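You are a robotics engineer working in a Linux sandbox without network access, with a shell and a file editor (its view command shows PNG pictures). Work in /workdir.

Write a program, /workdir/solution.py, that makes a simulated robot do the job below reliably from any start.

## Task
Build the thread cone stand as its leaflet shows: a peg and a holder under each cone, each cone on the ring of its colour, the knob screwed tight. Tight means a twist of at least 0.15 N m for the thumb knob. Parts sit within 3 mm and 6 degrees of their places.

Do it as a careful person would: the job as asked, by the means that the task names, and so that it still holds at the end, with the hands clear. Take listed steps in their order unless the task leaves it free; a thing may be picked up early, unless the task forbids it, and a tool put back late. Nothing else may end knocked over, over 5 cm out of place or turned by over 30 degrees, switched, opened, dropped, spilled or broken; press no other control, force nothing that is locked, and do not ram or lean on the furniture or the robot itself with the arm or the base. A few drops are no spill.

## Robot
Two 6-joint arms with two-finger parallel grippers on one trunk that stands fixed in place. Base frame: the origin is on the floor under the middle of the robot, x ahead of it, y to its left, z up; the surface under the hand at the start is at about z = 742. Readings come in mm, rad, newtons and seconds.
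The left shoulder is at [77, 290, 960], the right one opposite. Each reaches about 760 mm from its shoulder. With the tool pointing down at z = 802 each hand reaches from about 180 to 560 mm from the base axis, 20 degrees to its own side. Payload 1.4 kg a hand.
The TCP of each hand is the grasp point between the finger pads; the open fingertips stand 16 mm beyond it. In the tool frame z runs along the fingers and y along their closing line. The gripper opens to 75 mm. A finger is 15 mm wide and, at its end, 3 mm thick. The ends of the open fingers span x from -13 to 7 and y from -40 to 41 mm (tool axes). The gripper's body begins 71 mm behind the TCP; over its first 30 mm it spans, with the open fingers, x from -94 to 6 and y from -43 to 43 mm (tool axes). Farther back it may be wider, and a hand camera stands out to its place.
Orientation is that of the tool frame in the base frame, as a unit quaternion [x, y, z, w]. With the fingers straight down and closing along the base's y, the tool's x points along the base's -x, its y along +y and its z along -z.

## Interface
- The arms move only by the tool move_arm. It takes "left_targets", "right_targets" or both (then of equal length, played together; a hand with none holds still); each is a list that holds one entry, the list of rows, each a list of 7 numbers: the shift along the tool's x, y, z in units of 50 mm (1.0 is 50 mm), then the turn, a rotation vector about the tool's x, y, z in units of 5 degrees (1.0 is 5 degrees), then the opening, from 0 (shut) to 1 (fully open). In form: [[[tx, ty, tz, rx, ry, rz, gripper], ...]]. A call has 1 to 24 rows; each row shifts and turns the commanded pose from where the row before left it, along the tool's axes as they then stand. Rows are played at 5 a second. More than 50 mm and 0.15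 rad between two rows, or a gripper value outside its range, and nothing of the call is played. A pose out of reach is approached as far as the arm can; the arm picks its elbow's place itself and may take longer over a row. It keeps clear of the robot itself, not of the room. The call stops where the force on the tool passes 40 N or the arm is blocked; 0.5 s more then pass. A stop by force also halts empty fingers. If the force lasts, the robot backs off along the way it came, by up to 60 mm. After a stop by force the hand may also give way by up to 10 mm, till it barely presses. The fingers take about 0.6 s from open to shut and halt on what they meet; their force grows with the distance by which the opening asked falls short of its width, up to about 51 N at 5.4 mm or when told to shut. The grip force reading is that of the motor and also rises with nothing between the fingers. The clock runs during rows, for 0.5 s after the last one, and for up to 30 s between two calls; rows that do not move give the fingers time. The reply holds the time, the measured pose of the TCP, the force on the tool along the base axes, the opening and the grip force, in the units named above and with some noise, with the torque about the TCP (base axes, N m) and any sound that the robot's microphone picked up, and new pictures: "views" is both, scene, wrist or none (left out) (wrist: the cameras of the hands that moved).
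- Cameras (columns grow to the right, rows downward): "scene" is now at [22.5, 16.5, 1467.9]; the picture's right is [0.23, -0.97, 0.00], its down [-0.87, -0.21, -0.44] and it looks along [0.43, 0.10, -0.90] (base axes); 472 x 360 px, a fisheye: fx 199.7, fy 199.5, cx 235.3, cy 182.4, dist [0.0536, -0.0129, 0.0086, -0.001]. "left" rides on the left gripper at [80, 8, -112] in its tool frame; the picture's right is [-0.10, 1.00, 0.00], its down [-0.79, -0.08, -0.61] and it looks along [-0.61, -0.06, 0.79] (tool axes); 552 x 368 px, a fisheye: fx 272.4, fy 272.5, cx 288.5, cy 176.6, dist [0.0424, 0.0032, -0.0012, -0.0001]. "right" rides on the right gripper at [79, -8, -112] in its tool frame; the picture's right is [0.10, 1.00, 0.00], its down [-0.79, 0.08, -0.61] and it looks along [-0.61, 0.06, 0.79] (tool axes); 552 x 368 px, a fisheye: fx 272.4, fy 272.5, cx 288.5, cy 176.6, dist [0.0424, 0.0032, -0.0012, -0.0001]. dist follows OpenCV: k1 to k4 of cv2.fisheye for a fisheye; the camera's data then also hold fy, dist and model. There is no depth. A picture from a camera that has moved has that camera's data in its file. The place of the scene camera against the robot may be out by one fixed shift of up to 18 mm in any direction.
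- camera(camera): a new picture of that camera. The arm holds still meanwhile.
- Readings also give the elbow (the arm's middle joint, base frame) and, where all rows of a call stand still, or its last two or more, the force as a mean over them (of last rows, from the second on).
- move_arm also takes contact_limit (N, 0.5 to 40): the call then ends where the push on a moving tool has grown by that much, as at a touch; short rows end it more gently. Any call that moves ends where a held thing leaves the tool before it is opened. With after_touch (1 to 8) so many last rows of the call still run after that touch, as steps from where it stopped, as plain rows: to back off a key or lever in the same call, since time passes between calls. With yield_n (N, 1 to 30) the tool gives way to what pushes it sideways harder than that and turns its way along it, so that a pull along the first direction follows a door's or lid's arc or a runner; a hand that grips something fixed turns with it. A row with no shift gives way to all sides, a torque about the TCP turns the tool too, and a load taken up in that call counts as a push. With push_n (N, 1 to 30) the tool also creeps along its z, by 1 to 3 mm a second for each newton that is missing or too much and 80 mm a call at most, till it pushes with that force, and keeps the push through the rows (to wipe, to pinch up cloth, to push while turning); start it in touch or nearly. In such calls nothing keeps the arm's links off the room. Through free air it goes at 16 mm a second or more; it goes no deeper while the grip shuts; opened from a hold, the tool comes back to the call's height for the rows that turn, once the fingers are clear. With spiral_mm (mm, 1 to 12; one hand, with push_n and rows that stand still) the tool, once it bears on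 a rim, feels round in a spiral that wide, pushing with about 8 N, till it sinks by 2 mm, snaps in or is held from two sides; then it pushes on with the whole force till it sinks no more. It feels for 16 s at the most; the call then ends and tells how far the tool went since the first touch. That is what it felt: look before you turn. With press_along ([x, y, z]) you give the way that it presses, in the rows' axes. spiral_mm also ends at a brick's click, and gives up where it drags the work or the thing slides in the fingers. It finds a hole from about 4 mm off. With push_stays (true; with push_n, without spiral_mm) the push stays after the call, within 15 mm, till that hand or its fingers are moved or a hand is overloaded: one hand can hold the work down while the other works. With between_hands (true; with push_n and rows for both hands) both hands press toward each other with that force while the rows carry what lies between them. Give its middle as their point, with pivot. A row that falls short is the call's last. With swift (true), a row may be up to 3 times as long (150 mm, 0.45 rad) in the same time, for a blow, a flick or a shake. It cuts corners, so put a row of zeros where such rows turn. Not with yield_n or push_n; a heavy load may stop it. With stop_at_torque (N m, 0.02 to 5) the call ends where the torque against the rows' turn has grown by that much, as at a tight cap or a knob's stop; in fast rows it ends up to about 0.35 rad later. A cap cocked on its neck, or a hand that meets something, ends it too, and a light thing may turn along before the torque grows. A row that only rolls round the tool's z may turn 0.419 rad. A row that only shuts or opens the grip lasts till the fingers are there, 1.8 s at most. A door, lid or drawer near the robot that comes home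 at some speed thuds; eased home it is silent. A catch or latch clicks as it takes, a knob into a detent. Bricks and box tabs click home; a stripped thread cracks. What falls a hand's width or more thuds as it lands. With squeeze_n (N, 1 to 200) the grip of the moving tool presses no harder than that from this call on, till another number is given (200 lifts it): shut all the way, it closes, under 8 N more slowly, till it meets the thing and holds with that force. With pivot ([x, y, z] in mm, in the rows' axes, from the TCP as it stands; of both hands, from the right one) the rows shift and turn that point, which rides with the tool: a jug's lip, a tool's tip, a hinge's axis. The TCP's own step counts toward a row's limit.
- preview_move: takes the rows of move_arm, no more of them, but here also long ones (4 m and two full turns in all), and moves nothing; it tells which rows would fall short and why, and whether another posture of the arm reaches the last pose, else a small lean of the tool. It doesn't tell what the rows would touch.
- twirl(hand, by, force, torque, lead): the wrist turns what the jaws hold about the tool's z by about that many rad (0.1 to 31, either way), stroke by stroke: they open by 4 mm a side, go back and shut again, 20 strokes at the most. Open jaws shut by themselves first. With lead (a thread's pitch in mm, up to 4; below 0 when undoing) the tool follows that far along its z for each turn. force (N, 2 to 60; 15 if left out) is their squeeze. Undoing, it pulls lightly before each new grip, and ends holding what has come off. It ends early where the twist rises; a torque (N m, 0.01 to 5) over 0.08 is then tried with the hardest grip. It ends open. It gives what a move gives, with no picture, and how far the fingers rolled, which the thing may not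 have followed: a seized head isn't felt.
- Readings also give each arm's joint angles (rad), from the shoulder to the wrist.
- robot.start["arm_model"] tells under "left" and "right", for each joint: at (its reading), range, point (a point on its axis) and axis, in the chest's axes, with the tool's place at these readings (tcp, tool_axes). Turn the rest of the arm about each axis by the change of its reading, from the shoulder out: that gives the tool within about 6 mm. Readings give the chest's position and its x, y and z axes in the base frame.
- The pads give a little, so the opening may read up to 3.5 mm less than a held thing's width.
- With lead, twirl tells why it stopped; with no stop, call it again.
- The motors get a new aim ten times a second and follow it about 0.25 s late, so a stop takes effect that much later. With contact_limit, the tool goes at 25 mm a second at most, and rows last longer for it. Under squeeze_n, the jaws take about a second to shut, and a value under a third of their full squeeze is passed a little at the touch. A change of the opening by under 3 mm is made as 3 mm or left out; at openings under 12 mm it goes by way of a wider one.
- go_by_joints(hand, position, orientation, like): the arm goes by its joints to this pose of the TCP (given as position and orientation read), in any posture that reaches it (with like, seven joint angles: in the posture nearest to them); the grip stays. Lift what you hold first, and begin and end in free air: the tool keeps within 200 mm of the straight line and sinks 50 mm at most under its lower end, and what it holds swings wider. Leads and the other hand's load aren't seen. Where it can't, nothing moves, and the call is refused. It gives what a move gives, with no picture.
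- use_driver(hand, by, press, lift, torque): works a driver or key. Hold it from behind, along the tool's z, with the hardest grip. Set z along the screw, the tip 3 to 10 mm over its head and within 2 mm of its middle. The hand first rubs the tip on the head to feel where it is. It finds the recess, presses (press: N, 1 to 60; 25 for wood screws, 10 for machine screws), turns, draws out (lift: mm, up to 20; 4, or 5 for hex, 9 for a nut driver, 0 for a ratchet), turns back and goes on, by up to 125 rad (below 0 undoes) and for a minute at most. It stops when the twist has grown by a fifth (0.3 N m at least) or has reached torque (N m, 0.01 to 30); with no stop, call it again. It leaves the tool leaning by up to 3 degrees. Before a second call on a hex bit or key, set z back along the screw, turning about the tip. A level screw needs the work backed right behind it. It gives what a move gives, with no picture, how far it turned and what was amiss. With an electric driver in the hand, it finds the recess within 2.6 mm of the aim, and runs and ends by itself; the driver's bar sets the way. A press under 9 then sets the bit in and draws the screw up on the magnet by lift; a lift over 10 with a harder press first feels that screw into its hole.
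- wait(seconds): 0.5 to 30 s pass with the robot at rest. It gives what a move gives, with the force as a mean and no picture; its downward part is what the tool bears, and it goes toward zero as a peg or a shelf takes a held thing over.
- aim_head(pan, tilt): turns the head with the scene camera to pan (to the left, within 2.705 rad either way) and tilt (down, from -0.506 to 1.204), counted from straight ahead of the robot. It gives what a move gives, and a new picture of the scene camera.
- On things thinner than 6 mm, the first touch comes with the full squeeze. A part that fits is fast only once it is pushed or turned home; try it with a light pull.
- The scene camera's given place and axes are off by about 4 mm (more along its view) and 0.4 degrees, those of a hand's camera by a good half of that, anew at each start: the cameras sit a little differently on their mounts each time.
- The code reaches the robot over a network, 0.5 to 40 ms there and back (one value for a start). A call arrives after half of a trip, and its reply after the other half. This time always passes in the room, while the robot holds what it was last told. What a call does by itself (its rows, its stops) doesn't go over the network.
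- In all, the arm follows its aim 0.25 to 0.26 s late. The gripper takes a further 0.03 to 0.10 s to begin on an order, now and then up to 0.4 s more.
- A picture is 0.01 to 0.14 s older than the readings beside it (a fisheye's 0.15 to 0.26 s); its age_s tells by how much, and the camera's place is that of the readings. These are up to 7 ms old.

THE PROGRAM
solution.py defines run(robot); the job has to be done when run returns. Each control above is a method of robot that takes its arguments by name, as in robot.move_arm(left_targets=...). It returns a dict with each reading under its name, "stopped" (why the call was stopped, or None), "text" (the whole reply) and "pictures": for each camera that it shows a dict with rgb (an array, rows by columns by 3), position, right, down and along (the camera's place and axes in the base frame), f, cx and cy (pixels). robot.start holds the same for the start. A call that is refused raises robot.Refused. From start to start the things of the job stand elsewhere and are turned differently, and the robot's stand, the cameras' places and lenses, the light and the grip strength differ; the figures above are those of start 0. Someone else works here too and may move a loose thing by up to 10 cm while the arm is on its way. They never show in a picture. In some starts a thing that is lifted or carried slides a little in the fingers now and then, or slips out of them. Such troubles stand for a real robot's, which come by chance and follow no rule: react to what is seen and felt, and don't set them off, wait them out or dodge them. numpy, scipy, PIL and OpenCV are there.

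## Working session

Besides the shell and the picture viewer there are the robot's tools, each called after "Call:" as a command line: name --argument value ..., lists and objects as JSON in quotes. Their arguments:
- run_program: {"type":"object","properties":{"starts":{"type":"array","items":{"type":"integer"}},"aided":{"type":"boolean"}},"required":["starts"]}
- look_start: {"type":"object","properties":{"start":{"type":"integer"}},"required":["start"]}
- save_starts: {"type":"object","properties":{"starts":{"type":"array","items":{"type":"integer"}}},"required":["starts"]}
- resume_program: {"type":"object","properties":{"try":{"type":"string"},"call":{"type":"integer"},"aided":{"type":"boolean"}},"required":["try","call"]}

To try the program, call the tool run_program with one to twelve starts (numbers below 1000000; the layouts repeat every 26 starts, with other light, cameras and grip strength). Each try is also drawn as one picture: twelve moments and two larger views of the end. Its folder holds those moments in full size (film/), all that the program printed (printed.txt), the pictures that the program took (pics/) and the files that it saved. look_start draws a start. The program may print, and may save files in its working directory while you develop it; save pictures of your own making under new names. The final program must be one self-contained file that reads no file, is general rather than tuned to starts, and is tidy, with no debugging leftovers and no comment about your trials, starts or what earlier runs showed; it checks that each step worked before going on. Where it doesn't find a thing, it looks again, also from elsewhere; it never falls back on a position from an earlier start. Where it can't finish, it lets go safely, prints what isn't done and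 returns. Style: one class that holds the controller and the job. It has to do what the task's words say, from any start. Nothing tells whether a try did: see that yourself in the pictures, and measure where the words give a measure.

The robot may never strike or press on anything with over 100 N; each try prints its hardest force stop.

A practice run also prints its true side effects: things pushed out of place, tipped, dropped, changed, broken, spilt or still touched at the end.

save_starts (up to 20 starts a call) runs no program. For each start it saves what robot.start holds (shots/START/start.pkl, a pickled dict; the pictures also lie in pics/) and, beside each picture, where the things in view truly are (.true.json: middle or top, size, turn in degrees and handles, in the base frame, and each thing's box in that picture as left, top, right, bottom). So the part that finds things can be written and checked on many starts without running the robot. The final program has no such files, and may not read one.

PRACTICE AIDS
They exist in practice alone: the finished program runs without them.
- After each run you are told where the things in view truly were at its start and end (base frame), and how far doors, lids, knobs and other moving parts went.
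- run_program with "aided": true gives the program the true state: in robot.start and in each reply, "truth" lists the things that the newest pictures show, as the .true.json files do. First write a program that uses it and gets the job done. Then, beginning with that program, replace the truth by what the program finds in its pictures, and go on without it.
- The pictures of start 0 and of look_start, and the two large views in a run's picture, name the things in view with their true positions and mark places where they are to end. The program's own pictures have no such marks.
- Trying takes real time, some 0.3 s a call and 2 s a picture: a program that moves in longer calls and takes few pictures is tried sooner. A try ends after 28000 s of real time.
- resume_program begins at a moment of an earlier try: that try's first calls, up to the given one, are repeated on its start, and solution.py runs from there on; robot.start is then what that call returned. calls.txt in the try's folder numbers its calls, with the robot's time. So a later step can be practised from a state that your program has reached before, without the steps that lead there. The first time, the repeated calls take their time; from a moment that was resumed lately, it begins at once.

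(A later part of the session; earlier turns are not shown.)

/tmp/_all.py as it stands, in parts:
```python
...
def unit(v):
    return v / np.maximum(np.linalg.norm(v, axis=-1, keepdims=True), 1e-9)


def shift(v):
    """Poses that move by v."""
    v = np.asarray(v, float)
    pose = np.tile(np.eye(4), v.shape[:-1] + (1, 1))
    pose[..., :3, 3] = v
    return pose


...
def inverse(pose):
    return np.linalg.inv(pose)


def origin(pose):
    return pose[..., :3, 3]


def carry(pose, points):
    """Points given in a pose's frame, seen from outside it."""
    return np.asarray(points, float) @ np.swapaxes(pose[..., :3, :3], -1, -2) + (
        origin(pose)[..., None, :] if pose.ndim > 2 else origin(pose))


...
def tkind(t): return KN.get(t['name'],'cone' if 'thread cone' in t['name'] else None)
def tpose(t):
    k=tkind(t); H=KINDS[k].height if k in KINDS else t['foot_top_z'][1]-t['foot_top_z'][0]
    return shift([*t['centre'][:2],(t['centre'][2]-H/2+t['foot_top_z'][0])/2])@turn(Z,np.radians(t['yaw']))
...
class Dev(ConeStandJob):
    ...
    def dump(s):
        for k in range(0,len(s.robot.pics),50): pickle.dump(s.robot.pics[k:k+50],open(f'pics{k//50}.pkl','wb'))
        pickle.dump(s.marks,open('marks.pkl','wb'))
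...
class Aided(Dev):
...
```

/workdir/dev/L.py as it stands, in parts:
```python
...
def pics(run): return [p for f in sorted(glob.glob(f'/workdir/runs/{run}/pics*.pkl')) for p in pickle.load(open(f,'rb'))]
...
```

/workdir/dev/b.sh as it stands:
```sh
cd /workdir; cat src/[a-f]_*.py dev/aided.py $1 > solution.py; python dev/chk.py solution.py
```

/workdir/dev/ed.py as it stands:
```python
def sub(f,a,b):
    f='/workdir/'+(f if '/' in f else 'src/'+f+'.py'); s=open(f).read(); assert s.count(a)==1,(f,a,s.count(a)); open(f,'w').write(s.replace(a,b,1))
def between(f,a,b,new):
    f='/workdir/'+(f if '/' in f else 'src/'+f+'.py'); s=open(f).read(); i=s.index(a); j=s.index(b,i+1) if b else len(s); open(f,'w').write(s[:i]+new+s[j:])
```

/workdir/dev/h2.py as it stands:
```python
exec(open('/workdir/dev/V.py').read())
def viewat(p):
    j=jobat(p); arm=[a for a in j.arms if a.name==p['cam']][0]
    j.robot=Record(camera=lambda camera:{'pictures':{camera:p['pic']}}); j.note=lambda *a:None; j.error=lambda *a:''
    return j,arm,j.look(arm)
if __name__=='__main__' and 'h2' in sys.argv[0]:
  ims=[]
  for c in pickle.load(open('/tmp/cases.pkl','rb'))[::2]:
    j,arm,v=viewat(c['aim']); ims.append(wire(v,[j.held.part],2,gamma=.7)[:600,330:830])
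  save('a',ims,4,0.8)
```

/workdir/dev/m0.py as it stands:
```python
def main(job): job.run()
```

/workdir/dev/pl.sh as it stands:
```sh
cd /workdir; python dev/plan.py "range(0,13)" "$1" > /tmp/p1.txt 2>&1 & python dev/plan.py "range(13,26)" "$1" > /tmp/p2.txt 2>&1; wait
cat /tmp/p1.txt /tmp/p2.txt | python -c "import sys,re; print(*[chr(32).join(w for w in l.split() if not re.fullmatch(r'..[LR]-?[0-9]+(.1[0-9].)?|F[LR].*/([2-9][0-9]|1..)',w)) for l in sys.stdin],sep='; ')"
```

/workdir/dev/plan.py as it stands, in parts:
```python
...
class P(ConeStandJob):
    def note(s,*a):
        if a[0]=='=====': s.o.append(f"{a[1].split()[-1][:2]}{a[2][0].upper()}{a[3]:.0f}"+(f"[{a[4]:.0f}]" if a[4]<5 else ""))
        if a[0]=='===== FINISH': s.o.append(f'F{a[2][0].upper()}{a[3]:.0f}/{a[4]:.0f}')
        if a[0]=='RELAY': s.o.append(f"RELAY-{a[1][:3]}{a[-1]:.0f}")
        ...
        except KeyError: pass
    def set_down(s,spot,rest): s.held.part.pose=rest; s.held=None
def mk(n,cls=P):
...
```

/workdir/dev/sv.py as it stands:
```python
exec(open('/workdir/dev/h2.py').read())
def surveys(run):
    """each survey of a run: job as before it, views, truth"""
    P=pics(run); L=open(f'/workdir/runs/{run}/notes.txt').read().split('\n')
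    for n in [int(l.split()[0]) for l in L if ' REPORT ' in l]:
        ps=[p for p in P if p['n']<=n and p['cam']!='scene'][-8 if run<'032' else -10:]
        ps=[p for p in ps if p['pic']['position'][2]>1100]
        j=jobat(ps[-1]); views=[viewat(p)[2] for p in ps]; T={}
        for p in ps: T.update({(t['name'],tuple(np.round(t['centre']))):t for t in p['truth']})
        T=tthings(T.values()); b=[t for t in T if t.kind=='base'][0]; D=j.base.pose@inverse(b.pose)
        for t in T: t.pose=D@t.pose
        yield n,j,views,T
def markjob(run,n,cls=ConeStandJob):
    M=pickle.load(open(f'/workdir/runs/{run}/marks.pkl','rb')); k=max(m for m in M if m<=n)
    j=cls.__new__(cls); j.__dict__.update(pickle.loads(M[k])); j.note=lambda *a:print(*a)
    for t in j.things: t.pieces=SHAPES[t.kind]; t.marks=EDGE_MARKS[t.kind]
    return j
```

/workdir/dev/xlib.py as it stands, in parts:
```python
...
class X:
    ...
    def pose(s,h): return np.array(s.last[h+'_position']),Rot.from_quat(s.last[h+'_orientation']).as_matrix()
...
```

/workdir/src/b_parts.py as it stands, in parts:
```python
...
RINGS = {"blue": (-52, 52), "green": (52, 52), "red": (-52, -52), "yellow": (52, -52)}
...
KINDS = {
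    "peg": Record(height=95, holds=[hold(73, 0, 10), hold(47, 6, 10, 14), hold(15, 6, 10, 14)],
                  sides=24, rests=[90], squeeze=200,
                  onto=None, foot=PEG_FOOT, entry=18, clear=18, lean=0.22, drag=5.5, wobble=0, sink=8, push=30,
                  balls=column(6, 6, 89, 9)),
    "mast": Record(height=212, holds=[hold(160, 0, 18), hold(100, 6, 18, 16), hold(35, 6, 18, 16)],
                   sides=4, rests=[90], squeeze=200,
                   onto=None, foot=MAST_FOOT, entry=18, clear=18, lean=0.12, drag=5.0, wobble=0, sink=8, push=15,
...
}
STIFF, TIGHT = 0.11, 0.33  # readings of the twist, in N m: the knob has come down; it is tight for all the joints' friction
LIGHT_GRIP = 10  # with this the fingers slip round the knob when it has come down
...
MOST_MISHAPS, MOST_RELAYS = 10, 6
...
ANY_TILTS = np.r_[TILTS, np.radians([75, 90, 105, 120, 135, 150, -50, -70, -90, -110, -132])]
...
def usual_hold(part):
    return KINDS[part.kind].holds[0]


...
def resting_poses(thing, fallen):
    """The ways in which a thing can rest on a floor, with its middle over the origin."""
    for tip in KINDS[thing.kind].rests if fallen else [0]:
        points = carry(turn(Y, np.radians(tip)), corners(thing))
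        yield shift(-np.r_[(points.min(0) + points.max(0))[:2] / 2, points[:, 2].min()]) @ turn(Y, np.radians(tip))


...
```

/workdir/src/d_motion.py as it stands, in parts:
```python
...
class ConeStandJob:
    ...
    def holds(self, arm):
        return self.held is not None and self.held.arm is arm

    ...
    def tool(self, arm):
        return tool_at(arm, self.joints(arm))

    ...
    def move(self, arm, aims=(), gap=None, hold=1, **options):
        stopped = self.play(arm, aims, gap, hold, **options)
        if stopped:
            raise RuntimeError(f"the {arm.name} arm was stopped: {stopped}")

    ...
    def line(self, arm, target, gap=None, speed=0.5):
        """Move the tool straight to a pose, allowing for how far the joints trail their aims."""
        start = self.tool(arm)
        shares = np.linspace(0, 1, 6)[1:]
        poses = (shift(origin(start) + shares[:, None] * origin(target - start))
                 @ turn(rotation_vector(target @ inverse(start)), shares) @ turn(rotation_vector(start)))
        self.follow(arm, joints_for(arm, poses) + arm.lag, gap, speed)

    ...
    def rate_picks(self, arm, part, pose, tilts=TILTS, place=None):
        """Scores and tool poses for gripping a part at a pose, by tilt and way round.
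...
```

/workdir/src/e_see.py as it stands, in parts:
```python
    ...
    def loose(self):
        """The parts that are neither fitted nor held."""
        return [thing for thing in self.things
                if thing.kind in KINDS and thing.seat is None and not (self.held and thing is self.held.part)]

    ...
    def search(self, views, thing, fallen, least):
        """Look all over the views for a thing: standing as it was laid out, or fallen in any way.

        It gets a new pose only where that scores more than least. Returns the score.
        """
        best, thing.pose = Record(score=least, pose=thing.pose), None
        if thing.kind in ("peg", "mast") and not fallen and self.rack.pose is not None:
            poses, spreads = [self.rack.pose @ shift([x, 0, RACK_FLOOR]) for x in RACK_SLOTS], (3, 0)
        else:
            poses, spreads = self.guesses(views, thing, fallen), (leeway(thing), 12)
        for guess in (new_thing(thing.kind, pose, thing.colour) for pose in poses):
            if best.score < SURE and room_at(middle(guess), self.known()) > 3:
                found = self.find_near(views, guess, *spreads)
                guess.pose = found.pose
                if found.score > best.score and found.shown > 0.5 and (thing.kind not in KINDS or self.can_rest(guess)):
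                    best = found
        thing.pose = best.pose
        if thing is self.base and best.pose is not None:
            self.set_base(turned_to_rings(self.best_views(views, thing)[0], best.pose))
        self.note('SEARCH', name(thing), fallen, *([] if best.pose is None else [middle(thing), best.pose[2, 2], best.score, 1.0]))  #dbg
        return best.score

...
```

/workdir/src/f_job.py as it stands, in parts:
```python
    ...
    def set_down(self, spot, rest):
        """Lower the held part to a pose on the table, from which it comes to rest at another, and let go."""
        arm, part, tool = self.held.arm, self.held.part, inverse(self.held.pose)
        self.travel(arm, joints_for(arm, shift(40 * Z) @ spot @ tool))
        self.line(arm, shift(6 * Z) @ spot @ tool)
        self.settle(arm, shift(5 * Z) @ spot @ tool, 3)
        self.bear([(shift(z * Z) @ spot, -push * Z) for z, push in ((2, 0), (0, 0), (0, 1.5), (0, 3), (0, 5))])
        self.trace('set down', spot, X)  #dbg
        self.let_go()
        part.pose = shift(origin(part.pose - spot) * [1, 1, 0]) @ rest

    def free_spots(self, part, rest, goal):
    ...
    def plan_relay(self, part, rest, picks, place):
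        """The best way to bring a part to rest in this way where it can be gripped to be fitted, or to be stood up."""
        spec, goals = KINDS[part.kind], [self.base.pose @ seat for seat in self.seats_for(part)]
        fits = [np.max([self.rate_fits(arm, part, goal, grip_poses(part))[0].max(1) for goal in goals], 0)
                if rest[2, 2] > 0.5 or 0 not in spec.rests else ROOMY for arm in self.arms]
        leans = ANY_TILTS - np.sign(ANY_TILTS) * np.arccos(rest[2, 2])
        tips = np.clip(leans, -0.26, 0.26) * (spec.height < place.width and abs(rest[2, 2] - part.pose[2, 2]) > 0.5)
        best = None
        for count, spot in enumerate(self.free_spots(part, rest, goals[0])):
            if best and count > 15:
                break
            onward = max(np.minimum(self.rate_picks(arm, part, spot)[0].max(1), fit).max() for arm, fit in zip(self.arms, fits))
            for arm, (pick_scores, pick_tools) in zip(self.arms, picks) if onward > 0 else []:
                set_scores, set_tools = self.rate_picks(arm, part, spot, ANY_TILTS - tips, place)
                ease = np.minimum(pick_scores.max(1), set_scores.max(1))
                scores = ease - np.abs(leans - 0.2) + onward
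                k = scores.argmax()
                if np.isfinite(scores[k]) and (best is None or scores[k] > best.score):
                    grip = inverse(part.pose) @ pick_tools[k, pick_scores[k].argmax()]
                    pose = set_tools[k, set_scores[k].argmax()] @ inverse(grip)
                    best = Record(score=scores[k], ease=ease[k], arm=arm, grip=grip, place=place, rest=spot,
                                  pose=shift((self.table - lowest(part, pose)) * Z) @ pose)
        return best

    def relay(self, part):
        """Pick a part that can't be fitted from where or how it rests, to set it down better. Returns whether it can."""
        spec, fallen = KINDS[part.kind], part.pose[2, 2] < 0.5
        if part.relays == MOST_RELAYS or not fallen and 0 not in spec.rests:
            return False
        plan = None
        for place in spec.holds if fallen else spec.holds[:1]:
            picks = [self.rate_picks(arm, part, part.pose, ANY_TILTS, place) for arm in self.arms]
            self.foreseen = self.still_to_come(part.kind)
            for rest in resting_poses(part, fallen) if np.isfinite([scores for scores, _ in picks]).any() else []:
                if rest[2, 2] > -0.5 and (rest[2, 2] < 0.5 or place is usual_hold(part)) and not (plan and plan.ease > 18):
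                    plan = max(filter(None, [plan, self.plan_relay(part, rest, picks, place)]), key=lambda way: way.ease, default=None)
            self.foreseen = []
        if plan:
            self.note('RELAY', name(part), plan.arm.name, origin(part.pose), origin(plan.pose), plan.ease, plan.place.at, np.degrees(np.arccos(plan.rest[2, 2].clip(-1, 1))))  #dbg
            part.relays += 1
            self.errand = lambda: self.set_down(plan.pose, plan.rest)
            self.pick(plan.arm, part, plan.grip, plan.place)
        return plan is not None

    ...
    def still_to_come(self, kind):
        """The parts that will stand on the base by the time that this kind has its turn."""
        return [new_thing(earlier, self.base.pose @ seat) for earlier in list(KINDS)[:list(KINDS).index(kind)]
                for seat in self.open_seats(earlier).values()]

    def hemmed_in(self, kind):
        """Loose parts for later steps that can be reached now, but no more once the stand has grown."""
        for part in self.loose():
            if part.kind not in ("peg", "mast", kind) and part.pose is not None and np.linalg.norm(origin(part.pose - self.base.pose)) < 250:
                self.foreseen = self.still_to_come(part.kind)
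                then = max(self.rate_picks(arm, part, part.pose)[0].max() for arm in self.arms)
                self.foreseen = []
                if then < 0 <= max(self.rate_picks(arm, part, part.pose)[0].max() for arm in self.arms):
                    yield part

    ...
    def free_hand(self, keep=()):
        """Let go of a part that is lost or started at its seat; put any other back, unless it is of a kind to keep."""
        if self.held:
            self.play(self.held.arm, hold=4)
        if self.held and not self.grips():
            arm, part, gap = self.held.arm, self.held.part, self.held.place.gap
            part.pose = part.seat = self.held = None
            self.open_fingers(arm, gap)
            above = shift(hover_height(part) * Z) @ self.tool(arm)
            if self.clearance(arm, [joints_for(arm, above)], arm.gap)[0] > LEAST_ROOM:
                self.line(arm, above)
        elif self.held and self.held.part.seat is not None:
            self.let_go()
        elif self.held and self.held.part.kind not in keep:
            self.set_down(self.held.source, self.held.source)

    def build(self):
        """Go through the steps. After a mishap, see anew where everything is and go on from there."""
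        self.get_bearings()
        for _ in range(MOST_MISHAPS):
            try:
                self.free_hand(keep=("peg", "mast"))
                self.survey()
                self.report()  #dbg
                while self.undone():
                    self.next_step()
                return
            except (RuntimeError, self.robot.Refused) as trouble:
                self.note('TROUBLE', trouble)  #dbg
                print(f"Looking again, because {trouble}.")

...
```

```bash
cd /workdir; cat > /tmp/e1.py <<'E'
exec(open('/workdir/dev/ed.py').read())
between('f_job','    def relay(self','        if plan:','''    def relay_plans(self, part, fallen):
        """Ways to set a part down better: upright if that can be done, else lying. Other holds serve only for that."""
        for place in KINDS[part.kind].holds[:None if fallen else 1]:
            picks = [self.rate_picks(arm, part, part.pose, ANY_TILTS, place) for arm in self.arms]
            for rest in resting_poses(part, fallen) if np.isfinite([scores for scores, _ in picks]).any() else []:
                if abs(rest[2, 2]) < 0.5 or rest[2, 2] > 0 and place is usual_hold(part):
                    self.foreseen = self.still_to_come(part.kind)
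                    plan = self.plan_relay(part, rest, picks, place)
                    self.foreseen = []
                    yield plan

    def relay(self, part):
        """Pick a part that can't be fitted from where or how it rests, to set it down better. Returns whether it can."""
        fallen, plan = part.pose[2, 2] < 0.5, None
        if part.relays < MOST_RELAYS and (fallen or 0 in KINDS[part.kind].rests):
            for other in filter(None, self.relay_plans(part, fallen)):
                plan = other if plan is None or other.ease > plan.ease else plan
                if plan.ease > 18 or part.relays:
                    break
''')
sub('f_job','''            part.relays += 1
''','')
sub('f_job','''        part.pose = shift(origin(part.pose - spot) * [1, 1, 0]) @ rest
''','''        part.pose, part.relays = shift(origin(part.pose - spot) * [1, 1, 0]) @ rest, part.relays + 1
''')
sub('f_job','''            part.pose = part.seat = self.held = None
''','''            part.pose, part.seat, part.relays, self.held = None, None, 0, None
''')
sub('dev/plan.py','s.held.part.pose=rest;','s.held.part.pose=rest; s.held.part.relays+=1;')
E
python /tmp/e1.py; sh dev/b.sh dev/m0.py; (python dev/k20.py holder:1,holder:2,peg:0 8 > /tmp/a.txt & python dev/k20.py knob:1,knob:2,mast:0 8; wait; cat /tmp/a.txt); cat dev/pl.sh; sh dev/pl.sh pass
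```

```text
unused time
knob:1 +90>L65(14)/26s +L65(14) +90(13)>L65(14) +L65(14) +L65(11) +L65(14) +L65(14) +90>L65(14)
knob:2 FAIL22[266. -22.]0 +90(6)>L65(14)/29s +90(6)>L65(14)/25s +90(5)>L65(14)/24s +90(5)>L65(14)/26s +90(6)>L65(14)/28s +90(6)>L65(14)/25s +90(6)>L65(14)/26s
mast:0 FAIL6[582.  93.]0 FAIL13[531. 281.]0 FAIL0[321. 284.]0 FAIL3[381. -75.]0 +90>R65(8) FAIL14[552. -91.]0 FAIL7[427. 123.]0 +90(11)>R65(8)
holder:1 +97>0(13)>R45 +97>0(13)>L45 +97>0(13)>L45 +97>0(12)>L45 +97>0(13)>L40/22s +97>0(13)>L45 +97>0(13)>L20 +97(10)>0(13)>R45
holder:2 +97(10)>0(6)>L45 +97(10)>0(13)>L20/22s +97(8)>0(13)>R45/21s +97(8)>0(13)>L45 +97(10)>0(13)>R45 +97(5)>0(13)>R45 +97(8)>0(13)>R45/26s +97(4)>0(13)>L45
peg:0 +90(7)>L65(5) FAIL9[659.   2.]0 +90(3)>R65(7) +90(13)>L65(8) +0(12)>90(10)>L65(8) +0(12)>90(11)>L65(8) +90>L65(8) +90(15)>L65(8)
cd /workdir; python dev/plan.py "range(0,13)" "$1" > /tmp/p1.txt 2>&1 & python dev/plan.py "range(13,26)" "$1" > /tmp/p2.txt 2>&1; wait
cat /tmp/p1.txt /tmp/p2.txt | python -c "import sys,re; print(*[chr(32).join(w for w in l.split() if not re.fullmatch(r'..[LR]-?[0-9]+(.1[0-9].)?|F[LR].*/([2-9][0-9]|1..)',w)) for l in sys.stdin],sep='; ')"
0; 1 hoL50(7) RELAY-gre0; 2 RELAY-red0; 3; 4 RELAY-blu0; 5 RELAY-hol0(8) peL50(9); 6 peL50(9); 7 RELAY-kno0(12); 8 hoR-10(8) RELAY-blu0; 9 hoL50(7); 10; 11 RELAY-hol0(12); 12 hoR45[-57]; 13; 14 peL50(9); 15 peL-10(7); 16; 17; 18 RELAY-gre0; 19; 20; 21; 22 hoL10(8) knL-10(6); 23; 24 hoR50(7); 25
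```

```bash
cd /workdir; sed -i 's/sides=4, rests=\[90\]/sides=4, rests=[0, 90]/; s/sides=24, rests=\[90\]/sides=24, rests=[0, 90]/' src/b_parts.py; cat > /tmp/e1.py <<'E'
exec(open('/workdir/dev/ed.py').read())
sub('f_job','if part.relays < MOST_RELAYS and (fallen or 0 in KINDS[part.kind].rests):','if part.relays < MOST_RELAYS and (fallen or part.kind not in RODS):')
sub('f_job','if rest[2, 2] > 0.5 or 0 not in spec.rests else','if rest[2, 2] > 0.5 else')
sub('f_job','keep=("peg", "mast")','keep=RODS')
sub('e_see','thing.kind in ("peg", "mast") and not fallen','thing.kind in RODS and not fallen')
sub('f_job','not in ("peg", "mast", kind)','not in (*RODS, kind)')
sub('b_parts','STIFF, TIGHT =','RODS = ("peg", "mast")\nSTIFF, TIGHT =')
E
python /tmp/e1.py; sh dev/b.sh dev/m0.py; (python dev/k20.py peg:0 14 > /tmp/a.txt & python dev/k20.py mast:0 14; wait; cat /tmp/a.txt)
```

```text
unused time
mast:0 +L50 +R30 +R40 +L20 +L30 +R45 +L60 +L45 +L45 +R35 +R30 +L30 +R45 +L10
peg:0 +R45 +L20 +L20 +0(12)>L10 +L20 +L30 +L20 +L30 +L0(10) +L20 +L40 +L20 +R50 +R40
```

```bash
cd /workdir; (python dev/k20.py peg:1 14 > /tmp/a.txt & python dev/k20.py mast:1 14; wait; cat /tmp/a.txt)
```

```text
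mast:1 FAIL19[639.  13.]0 +90(12)>L65(8) FAIL10[577. 154.]0 +90(10)>R65(6) +90(2)>R65(8) FAIL2[608. 131.]0 FAIL24[597.  96.]0 +90(10)>L65(8) +90>L65(8) +0(15)>R10 +90(13)>0>R10 +90(1)>L65(8) +90(15)>L65(8) +0(6)>L20
peg:1 +0(10)>R50 +0(10)>L10 +90(6)>L65(8) +0(12)>90(10)>L65(8) +90(10)>R65(7) +90(7)>L65(8) FAIL24[504. 299.]0 +90(10)>L65(8) +90(0)>L65(8) +0(10)>R30 +90(12)>L65(8) +0(10)>L20 +L65(8) +0(5)>L10
```

Call:
run_program --starts '[155,136,178,165,142,180]' --aided true

```text
start 155: the program ran to its end; ended at 1104 s after 617 calls; force stops 0; side effects: none; picture: runs/040_start155/film.png
truly, at the start (base frame, mm): cone stand base middle [457.0, 115.0, 745.0], turned -80.0 degrees; spool peg middle [469.0, 518.0, 786.0], turned -91.0 degrees; cone holder middle [599.0, 425.0, 746.0], turned 120.0 degrees; red thread cone middle [709.0, -243.0, 789.0], turned -117.0 degrees; spool peg middle [469.0, 468.0, 786.0], turned -91.0 degrees; cone holder middle [242.0, 399.0, 746.0], turned -158.0 degrees; yellow thread cone middle [620.0, -34.0, 789.0], turned 95.0 degrees; spool peg middle [468.0, 418.0, 786.0], turned -91.0 degrees; cone holder middle [298.0, 284.0, 746.0], turned 44.0 degrees; green thread cone middle [299.0, 34.0, 789.0], turned 26.0 degrees; spool peg middle [467.0, 368.0, 786.0], turned -91.0 degrees; cone holder middle [300.0, 465.0, 746.0], turned 5.0 degrees; blue thread cone middle [629.0, 114.0, 789.0], turned -87.0 degrees; square mast middle [467.0, 318.0, 844.0], turned -91.0 degrees; thread guide cross middle [492.0, -113.0, 741.0], turned -82.0 degrees; thumb knob middle [385.0, 257.0, 742.0], turned -168.0 degrees
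truly, at the end (base frame, mm): cone stand base middle [457.0, 115.0, 745.0], turned -80.0 degrees; spool peg middle [414.0, 55.0, 788.0], turned -153.0 degrees; red thread cone middle [395.0, 159.0, 815.0], turned -98.0 degrees; yellow thread cone middle [413.0, 56.0, 815.0], turned 103.0 degrees; green thread cone middle [515.0, 74.0, 815.0], turned 75.0 degrees; blue thread cone middle [498.0, 176.0, 815.0], turned -125.0 degrees; square mast middle [457.0, 115.0, 846.0], turned -81.0 degrees; thread guide cross middle [457.0, 115.0, 934.0], turned -79.0 degrees; thumb knob middle [457.0, 115.0, 953.0], turned -134.0 degrees
The stand is built.

start 136: the program ran to its end; ended at 1140 s after 646 calls; force stops 0; side effects: none; picture: runs/040_start136/film.png
truly, at the start (base frame, mm): cone stand base middle [418.0, -70.0, 756.0], turned 160.0 degrees; spool peg middle [533.0, 296.0, 796.0], turned -98.0 degrees; cone holder middle [573.0, 369.0, 757.0], turned 64.0 degrees; red thread cone middle [351.0, -485.0, 800.0], turned -34.0 degrees; spool peg middle [526.0, 246.0, 796.0], turned -98.0 degrees; cone holder middle [335.0, 185.0, 757.0], turned 132.0 degrees; yellow thread cone middle [520.0, -457.0, 800.0], turned 102.0 degrees; spool peg middle [520.0, 196.0, 796.0], turned -98.0 degrees; cone holder middle [612.0, 138.0, 757.0], turned 21.0 degrees; green thread cone middle [411.0, -368.0, 800.0], turned 178.0 degrees; spool peg middle [513.0, 147.0, 796.0], turned -98.0 degrees; cone holder middle [662.0, 258.0, 757.0], turned 132.0 degrees; blue thread cone middle [527.0, -309.0, 800.0], turned -86.0 degrees; square mast middle [506.0, 97.0, 855.0], turned -98.0 degrees; thread guide cross middle [299.0, -297.0, 752.0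], turned 8.0 degrees; thumb knob middle [430.0, 184.0, 752.0], turned 94.0 degrees
truly, at the end (base frame, mm): cone stand base middle [417.0, -70.0, 756.0], turned 160.0 degrees; spool peg middle [386.0, -3.0, 799.0], turned -125.0 degrees; red thread cone middle [483.0, -40.0, 826.0], turned 57.0 degrees; yellow thread cone middle [385.0, -3.0, 826.0], turned -163.0 degrees; green thread cone middle [350.0, -101.0, 826.0], turned -144.0 degrees; cone holder middle [385.0, -3.0, 783.0], turned 89.0 degrees; blue thread cone middle [448.0, -139.0, 826.0], turned -98.0 degrees; square mast middle [417.0, -70.0, 857.0], turned -112.0 degrees; thread guide cross middle [417.0, -71.0, 945.0], turned 158.0 degrees; thumb knob middle [417.0, -70.0, 963.0], turned 73.0 degrees
The stand is built.

start 178: the program ran to its end; ended at 1153 s after 641 calls; force stops 0; side effects: none; picture: runs/040_start178/film.png
truly, at the start (base frame, mm): cone stand base middle [388.0, 68.0, 747.0], turned -87.0 degrees; spool peg middle [463.0, 448.0, 788.0], turned -98.0 degrees; cone holder middle [560.0, 216.0, 748.0], turned 62.0 degrees; red thread cone middle [486.0, -328.0, 791.0], turned -168.0 degrees; spool peg middle [456.0, 398.0, 788.0], turned -98.0 degrees; cone holder middle [236.0, 23.0, 748.0], turned 128.0 degrees; yellow thread cone middle [278.0, -142.0, 791.0], turned 88.0 degrees; spool peg middle [449.0, 349.0, 788.0], turned -98.0 degrees; cone holder middle [550.0, 120.0, 748.0], turned -157.0 degrees; green thread cone middle [367.0, -133.0, 791.0], turned -71.0 degrees; spool peg middle [442.0, 299.0, 788.0], turned -98.0 degrees; cone holder middle [317.0, 312.0, 748.0], turned 79.0 degrees; blue thread cone middle [536.0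, -154.0, 791.0], turned -94.0 degrees; square mast middle [435.0, 250.0, 846.0], turned -98.0 degrees; thread guide cross middle [373.0, -321.0, 743.0], turned 96.0 degrees; thumb knob middle [223.0, 136.0, 744.0], turned 137.0 degrees
truly, at the end (base frame, mm): cone stand base middle [388.0, 68.0, 747.0], turned -87.0 degrees; red thread cone middle [331.0, 117.0, 817.0], turned -71.0 degrees; yellow thread cone middle [337.0, 13.0, 817.0], turned 68.0 degrees; green thread cone middle [442.0, 18.0, 817.0], turned -42.0 degrees; blue thread cone middle [436.0, 125.0, 817.0], turned -166.0 degrees; square mast middle [388.0, 68.0, 848.0], turned -87.0 degrees; thread guide cross middle [388.0, 68.0, 936.0], turned 93.0 degrees; thumb knob middle [388.0, 68.0, 955.0], turned 173.0 degrees
Looking again, because the holder is no longer where it was.
The stand is built.

start 165: the program ran to its end; ended at 1137 s after 632 calls; force stops 0; side effects: none; picture: runs/040_start165/film.png
truly, at the start (base frame, mm): cone stand base middle [401.0, -171.0, 755.0], turned -16.0 degrees; spool peg middle [645.0, 143.0, 796.0], turned -114.0 degrees; cone holder middle [433.0, 182.0, 756.0], turned 31.0 degrees; red thread cone middle [384.0, -531.0, 799.0], turned -113.0 degrees; spool peg middle [624.0, 97.0, 796.0], turned -114.0 degrees; cone holder middle [440.0, 280.0, 756.0], turned 32.0 degrees; yellow thread cone middle [549.0, -293.0, 799.0], turned 75.0 degrees; spool peg middle [604.0, 52.0, 796.0], turned -114.0 degrees; cone holder middle [432.0, 21.0, 756.0], turned -147.0 degrees; green thread cone middle [522.0, -451.0, 799.0], turned 164.0 degrees; spool peg middle [583.0, 6.0, 796.0], turned -114.0 degrees; cone holder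 middle [532.0, 338.0, 756.0], turned 101.0 degrees; blue thread cone middle [600.0, -185.0, 799.0], turned 42.0 degrees; square mast middle [563.0, -39.0, 854.0], turned -114.0 degrees; thread guide cross middle [274.0, -429.0, 751.0], turned -175.0 degrees; thumb knob middle [392.0, 117.0, 752.0], turned -112.0 degrees
truly, at the end (base frame, mm): cone stand base middle [400.0, -171.0, 755.0], turned -16.0 degrees; spool peg middle [336.0, -207.0, 798.0], turned -165.0 degrees; cone holder middle [436.0, -235.0, 782.0], turned 73.0 degrees; red thread cone middle [336.0, -207.0, 825.0], turned -48.0 degrees; cone holder middle [464.0, -134.0, 782.0], turned -58.0 degrees; yellow thread cone middle [435.0, -234.0, 825.0], turned 59.0 degrees; spool peg middle [464.0, -134.0, 798.0], turned -135.0 degrees; cone holder middle [335.0, -207.0, 782.0], turned -138.0 degrees; green thread cone middle [463.0, -134.0, 825.0], turned 176.0 degrees; spool peg middle [365.0, -107.0, 798.0], turned -89.0 degrees; cone holder middle [365.0, -106.0, 782.0], turned 58.0 degrees; blue thread cone middle [365.0, -105.0, 825.0], turned -69.0 degrees; square mast middle [400.0, -171.0, 856.0], turned -105.0 degrees; thread guide cross middle [400.0, -171.0, 944.0], turned -105.0 degrees; thumb knob middle [400.0, -171.0, 963.0], turned -80.0 degrees
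Looking again, because the holder is no longer where it was.
The stand is built.

start 142: the program ran to its end; ended at 1184 s after 659 calls; force stops 0; side effects: none; picture: runs/040_start142/film.png
truly, at the start (base frame, mm): cone stand base middle [501.0, 111.0, 762.0], turned -78.0 degrees; spool peg middle [441.0, 465.0, 802.0], turned -72.0 degrees; cone holder middle [291.0, 157.0, 763.0], turned 40.0 degrees; red thread cone middle [660.0, -137.0, 806.0], turned 64.0 degrees; spool peg middle [456.0, 417.0, 802.0], turned -72.0 degrees; cone holder middle [369.0, 248.0, 763.0], turned -34.0 degrees; yellow thread cone middle [512.0, -46.0, 806.0], turned 28.0 degrees; spool peg middle [472.0, 370.0, 802.0], turned -72.0 degrees; cone holder middle [261.0, 485.0, 763.0], turned 30.0 degrees; green thread cone middle [323.0, 19.0, 806.0], turned -140.0 degrees; spool peg middle [487.0, 322.0, 802.0], turned -72.0 degrees; cone holder middle [493.0, 576.0, 763.0], turned 112.0 degrees; blue thread cone middle [604.0, -41.0, 806.0], turned -179.0 degrees; square mast middle [502.0, 274.0, 861.0], turned -72.0 degrees; thread guide cross middle [388.0, -140.0, 758.0], turned 51.0 degrees; thumb knob middle [292.0, 299.0, 758.0], turned 28.0 degrees
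truly, at the end (base frame, mm): cone stand base middle [500.0, 112.0, 762.0], turned -78.0 degrees; red thread cone middle [438.0, 153.0, 832.0], turned 76.0 degrees; yellow thread cone middle [459.0, 50.0, 832.0], turned 37.0 degrees; green thread cone middle [562.0, 70.0, 832.0], turned -102.0 degrees; blue thread cone middle [540.0, 172.0, 832.0], turned 120.0 degrees; square mast middle [500.0, 111.0, 863.0], turned -79.0 degrees; thread guide cross middle [500.0, 111.0, 951.0], turned 101.0 degrees; thumb knob middle [500.0, 111.0, 969.0], turned 95.0 degrees
The stand is built.

start 180: the program ran to its end; ended at 1145 s after 635 calls; force stops 0; side effects: none; picture: runs/040_start180/film.png
truly, at the start (base frame, mm): cone stand base middle [328.0, -39.0, 761.0], turned 81.0 degrees; spool peg middle [541.0, 341.0, 801.0], turned -86.0 degrees; cone holder middle [349.0, 196.0, 762.0], turned 142.0 degrees; red thread cone middle [446.0, -251.0, 805.0], turned 157.0 degrees; spool peg middle [545.0, 291.0, 801.0], turned -86.0 degrees; cone holder middle [376.0, 464.0, 762.0], turned 20.0 degrees; yellow thread cone middle [513.0, -95.0, 805.0], turned 88.0 degrees; spool peg middle [548.0, 242.0, 801.0], turned -86.0 degrees; cone holder middle [399.0, 386.0, 762.0], turned -92.0 degrees; green thread cone middle [362.0, -223.0, 805.0], turned 73.0 degrees; spool peg middle [552.0, 192.0, 801.0], turned -86.0 degrees; cone holder middle [390.0, 310.0, 762.0], turned 153.0 degrees; blue thread cone middle [217.0, -207.0, 805.0], turned -84.0 degrees; square mast middle [556.0, 142.0, 860.0], turned -86.0 degrees; thread guide cross middle [225.0, -344.0, 757.0], turned -27.0 degrees; thumb knob middle [248.0, 288.0, 757.0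], turned 153.0 degrees
truly, at the end (base frame, mm): cone stand base middle [328.0, -39.0, 761.0], turned 81.0 degrees; spool peg middle [285.0, 21.0, 804.0], turned -143.0 degrees; red thread cone middle [371.0, -99.0, 831.0], turned 144.0 degrees; spool peg middle [387.0, 5.0, 803.0], turned -38.0 degrees; cone holder middle [285.0, 20.0, 788.0], turned -79.0 degrees; yellow thread cone middle [387.0, 5.0, 831.0], turned 124.0 degrees; spool peg middle [269.0, -82.0, 804.0], turned -131.0 degrees; cone holder middle [387.0, 4.0, 788.0], turned 94.0 degrees; green thread cone middle [284.0, 21.0, 831.0], turned 134.0 degrees; spool peg middle [371.0, -99.0, 804.0], turned -73.0 degrees; cone holder middle [268.0, -82.0, 788.0], turned 39.0 degrees; blue thread cone middle [267.0, -82.0, 831.0], turned 77.0 degrees; square mast middle [328.0, -39.0, 862.0], turned -99.0 degrees; thread guide cross middle [328.0, -39.0, 950.0], turned 81.0 degrees; thumb knob middle [328.0, -39.0, 968.0], turned 160.0 degrees
The stand is built.
```

```bash
cd /workdir; python dev/o.py '040*'; ls runs/040_start180; cat > dev/q11.py <<'E'
exec(open('/workdir/dev/sv.py').read())
import collections
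out=[]
for r in sorted(glob.glob('/workdir/runs/'+sys.argv[1])+glob.glob('/workdir/runs/'+sys.argv[2])):
    run=os.path.basename(r)
    if not glob.glob(r+'/pics0.pkl'): continue
    S={}
    for p in pics(run):
        b=[t for t in p['truth'] if tkind(t)=='base']
        if not b: continue
        for t in p['truth']:
            if tkind(t) in('peg','holder','cone'):
                c=carry(inverse(tpose(b[0])),t['centre'])
                for col,at in RINGS.items():
                    if np.linalg.norm(c[:2]-at)<8 and abs(c[2]-KINDS[tkind(t)].foot-KINDS[tkind(t)].height/2)<3: S[col,tkind(t)]=c[:2]-at
    for col in RINGS:
        if all((col,k) in S for k in('peg','holder','cone')): out.append((run,col,*[S[col,k] for k in('peg','holder','cone')]))
pickle.dump(out,open('/tmp/off.pkl','wb'))
A=np.array([o[2:] for o in out]); print(len(A),p['truth'][0])
for nm,v in (('peg',A[:,0]),('holder',A[:,1]),('cone',A[:,2]),('cone-holder',A[:,2]-A[:,1])): print(nm,np.percentile(np.linalg.norm(v,axis=1),[25,50,75,90,97,100]))
for col in RINGS: print(col,A[[o[1]==col for o in out]].mean(0).round(2).tolist())
E
python dev/q11.py '03[1-8]*' '04*'
```

```text
136 54:peL30 86:peL50 113:FpeR10(V4/8 s0.70) 131:peL10(V-4/0 s0.90) 165:peL20 198:maL30!~ 239:hoR45 265:hoL35 295:hoL50 321:hoL40 350:reR20 373:blR10 396:yeR10 418:grR35 440:crR20 464:knL30 497:FknR30
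142 54:peL30 87:peL20 121:peL50 149:FpeL10(V7/10 s0.86) 169:peL10 199:maL30 222:hoL45 246:hoR45 277:hoL45 308:hoR45(sc-57) 337:blL50 361:yeR35 386:grR65 409:reR60 433:crL30 460:knL30 489:FknL30
155 54:peL20 86:peL0(V-2/0 s0.94) 116:peL10 149:peL-10(V-2/0 s0.54) 181:maL20 207:hoL-10 235:hoL45 260:hoR45 297:hoL40 326:grL20 349:blL45 370:yeR40 393:reR60 416:crR45 439:knL40 470:FknL30 END:cone[50,-54,83]t0 END:cone[50,50,83]t0
165 54:peL35(V-2/0 s1.00) 86:peL50 118:peL60 145:peL40 176:FpeR10(V3/0 s0.71) 195:maL50 224:hoR45 255:hoL50 283:hoL45(I0.00) [285 the holder is no longer where it was] 306:hoL45 331:hoR40 361:grR10 381:yeR10 402:blR35 428:reR35 449:crR10 474:knR20 504:FknR20
178 54:RELAY-kno 69:peL10 98:peL20! 141:peL10 173:peL-10 204:maL10 226:hoL45 248:hoL0 273:hoR45 296:hoL40(I0.01) [300 the holder is no longer where it was] 322:hoL40 354:grL20 377:blL50 399:yeL10 420:reR-20 443:crR30 471:knL10 500:FknL20
180 54:peL10 87:peL50 112:FpeR10(V5/8 s0.48)(V8/8 s0.48) 131:peL10 166:peL10 201:maL35(I0.52) 224:hoL45 249:hoL45 278:hoL20 304:hoR50 334:yeR20 355:reR0 376:grR10 399:blR0 420:RELAY-cro 436:crR10 470:knR35 500:FknR20
calls.txt
film
film.png
marks.pkl
notes.txt
pics
pics0.pkl
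pics1.pkl
pics2.pkl
printed.txt
solution.py
140 {'name': 'cone stand base', 'centre': [328.0, -39.0, 761.0], 'size': [200.0, 200.0, 26.0], 'yaw': 81.0, 'tilt': 0, 'foot_top_z': [748.0, 774.0]}
peg [0.7 1.  1.5 1.8 2.  2.3]
holder [0.6 0.9 1.2 1.5 1.9 2.3]
cone [1.  1.4 2.  2.3 2.8 3.4]
cone-holder [1.  1.  1.4 1.4 2.  2.2]
blue [[-0.29, 0.11], [-0.19, 0.09], [-0.15, 0.02]]
green [[0.25, 0.11], [0.3, 0.13], [0.31, 0.2]]
red [[-0.22, -0.4], [-0.25, -0.24], [-0.32, -0.3]]
yellow [[0.31, -0.49], [0.11, -0.35], [0.06, -0.63]]
```

```bash
cd /workdir; cat > dev/q12.py <<'E'
import glob,sys,re,os
for r in sorted(sum([glob.glob('/workdir/runs/'+a) for a in sys.argv[1:]],[])):
    L=[re.sub(r'\s+',' ',l).replace('[ ','[').replace(' ]',']') for l in open(r+'/notes.txt') if ' turned [' in l or 'KNOB' in l or 'heard' in l and 'thud' not in l]
    o=[]
    for l in L[-7:]:
        m=re.search(r'rot \[\S+ \S+ (\S+)\].* T \[\S+ \S+ (\S+)\]',l)
        o.append(f'{m[2]}({m[1]})' if m else 'K'+l.split('KNOB')[-1].strip())
    print(r[-3:],*o)
E
python dev/q12.py '035*' '038*' '040*'; grep -h "heard" runs/0[34]*/notes.txt | grep -o "heard: [a-z ,]*" | sort | uniq -c
```

```text
115
118 0.05(-0.1) K[0. 0. 0.5] 139.00 0 89.00 0.15(1.2) K[0. 0. 0.5] 50.00 0 89.00 0.23(1.7) 0.37(2.) 0.02(-0.3)
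120 0.0(0.4) K[1. 0. 0.5] -54.00 0 -170.00 0.22(1.3) K[0. 1. -0.5] -125.00 0 -171.00 0.31(1.2) 0.37(1.6) 0.01(0.1)
121 0.24(0.9) 0.28(1.2) 0.26(1.4) 0.32(1.5) 0.32(1.9) 0.35(1.9) -0.02(-0.1)
122 K[1. 0. 0.5] 11.00 0 -82.00 0.1(0.6) K[1. 0. 0.5] -24.00 0 -81.00 0.15(0.9) K[1. 0. 0.5] -45.00 0 -82.00 0.37(1.8) 0.04(0.1)
124 K[0. 0. 0.5] -61.00 0 1.00 0.04(0.1) K[0. 0. 0.5] 167.00 0 1.00 0.16(0.6) K[0. 0. 0.5] 95.00 0 1.00 0.39(1.1) 0.01(-0.4)
131 0.08(0.6) 0.19(1.5) 0.24(1.6) 0.29(2.1) 0.25(1.9) 0.34(2.) -0.03(0.2)
139 K[0. 0. 0.5] -76.00 0 -93.00 0.19(0.8) K[0. 0. 0.5] -76.00 0 -93.00 0.31(1.3) 0.29(1.8) 0.41(1.7) -0.01(-0.2)
149
151 K[1. 0. -0.5] 174.00 0 -94.00 0.22(1.4) 0.27(2.) 0.31(2.1) 0.29(2.2) 0.37(2.3) 0.05(0.6)
152 K[0. 0. 0.5] -7.00 0 91.00 0.03(-0.1) K[0. -1. 0.5] -157.00 0 91.00 0.23(0.9) K[0. -1. 0.5] 133.00 0 92.00 0.34(2.) -0.05(-0.1)
154 0.02(0.6) K[0. 0. 0.5] -144.00 0 -11.00 0.19(0.9) K[0. 0. -0.5] 173.00 0 -11.00 0.3(1.9) 0.37(2.6) -0.02(0.2)
136 0.06(-0.1) K[0. 1. 0.5] 178.00 0 159.00 0.21(0.7) K[0. 1. -0.5] 77.00 0 159.00 0.26(1.6) 0.34(1.9) 0.03(0.4)
142 0.19(2.1) 0.2(2.1) 0.25(2.3) 0.27(2.3) 0.29(2.8) 0.33(2.6) 0.02(0.5)
155 K[0. 0. 0.5] -116.00 0 -78.00 0.25(0.8) K[0. 0. 0.5] -129.00 0 -78.00 0.32(1.5) 0.29(1.8) 0.44(2.) 0.0(-0.1)
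165 K[0. 0. 0.5] 16.00 0 -107.00 0.11(0.3) K[0. 0. 0.5] -79.00 0 -107.00 0.12(0.6) K[0. 0. 0.5] -80.00 0 -106.00 0.35(2.2) -0.03(0.1)
178 K[0. 0. 0.5] 46.00 0 92.00 0.05(0.3) K[0. 0. 0.5] -94.00 0 93.00 0.14(1.) K[0. 0. 0.5] 174.00 0 92.00 0.33(1.8) -0.01(-0.2)
180 0.07(0.1) K[0. 0. 0.5] -142.00 0 80.00 0.19(1.2) K[0. 0. -0.5] 163.00 0 79.00 0.32(1.5) 0.38(2.2) -0.01(-0.1)
      4 heard: thud
```

```bash
cd /workdir; cat > dev/m11.py <<'E'
class Dropper(Aided):
    dropped=[]
    def bring(s,seat):
        p,arm=s.held.part,s.held.arm
        if p.kind in s.DROP and id(p) not in s.dropped:
            s.dropped.append(id(p)); s.note('TROUBLE injected drop')
            s.line(arm,shift(50*Z)@s.tool(arm))
            w=unit(origin(s.base.pose-p.pose)*[1,1,0])
            s.line(arm,shift(40*Z+50*w)@s.tool(arm),gap=s.held.place.width+8,speed=1); s.move(arm,gap=0,hold=5)
            raise RuntimeError('dropped')
        return Aided.bring(s,seat)
    def fetch(s,kind):
        try: Aided.fetch(s,kind)
        except RuntimeError as e:
            if "can't be brought" in str(e) or 'to be seen' in str(e):
                s.fails=getattr(s,'fails',0)+1
                if s.fails%2==0:
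                    for t in s.loose():
                        if t.kind==kind and id(t) in s.dropped:
                            s.things=[u for u in s.things if u is not t]
            raise
def main(job):
    job.__class__=Dropper; job.LIMIT=1500; globals()['MOST_MISHAPS']=16; job.QUIET=True
    job.DROP,skip=('cone',),('peg','holder','cross','knob')
    for t in job.things:
        if t.kind in skip: t.home=True
    job.run()
E
sh dev/b.sh dev/m11.py
```

```text
unused time
```

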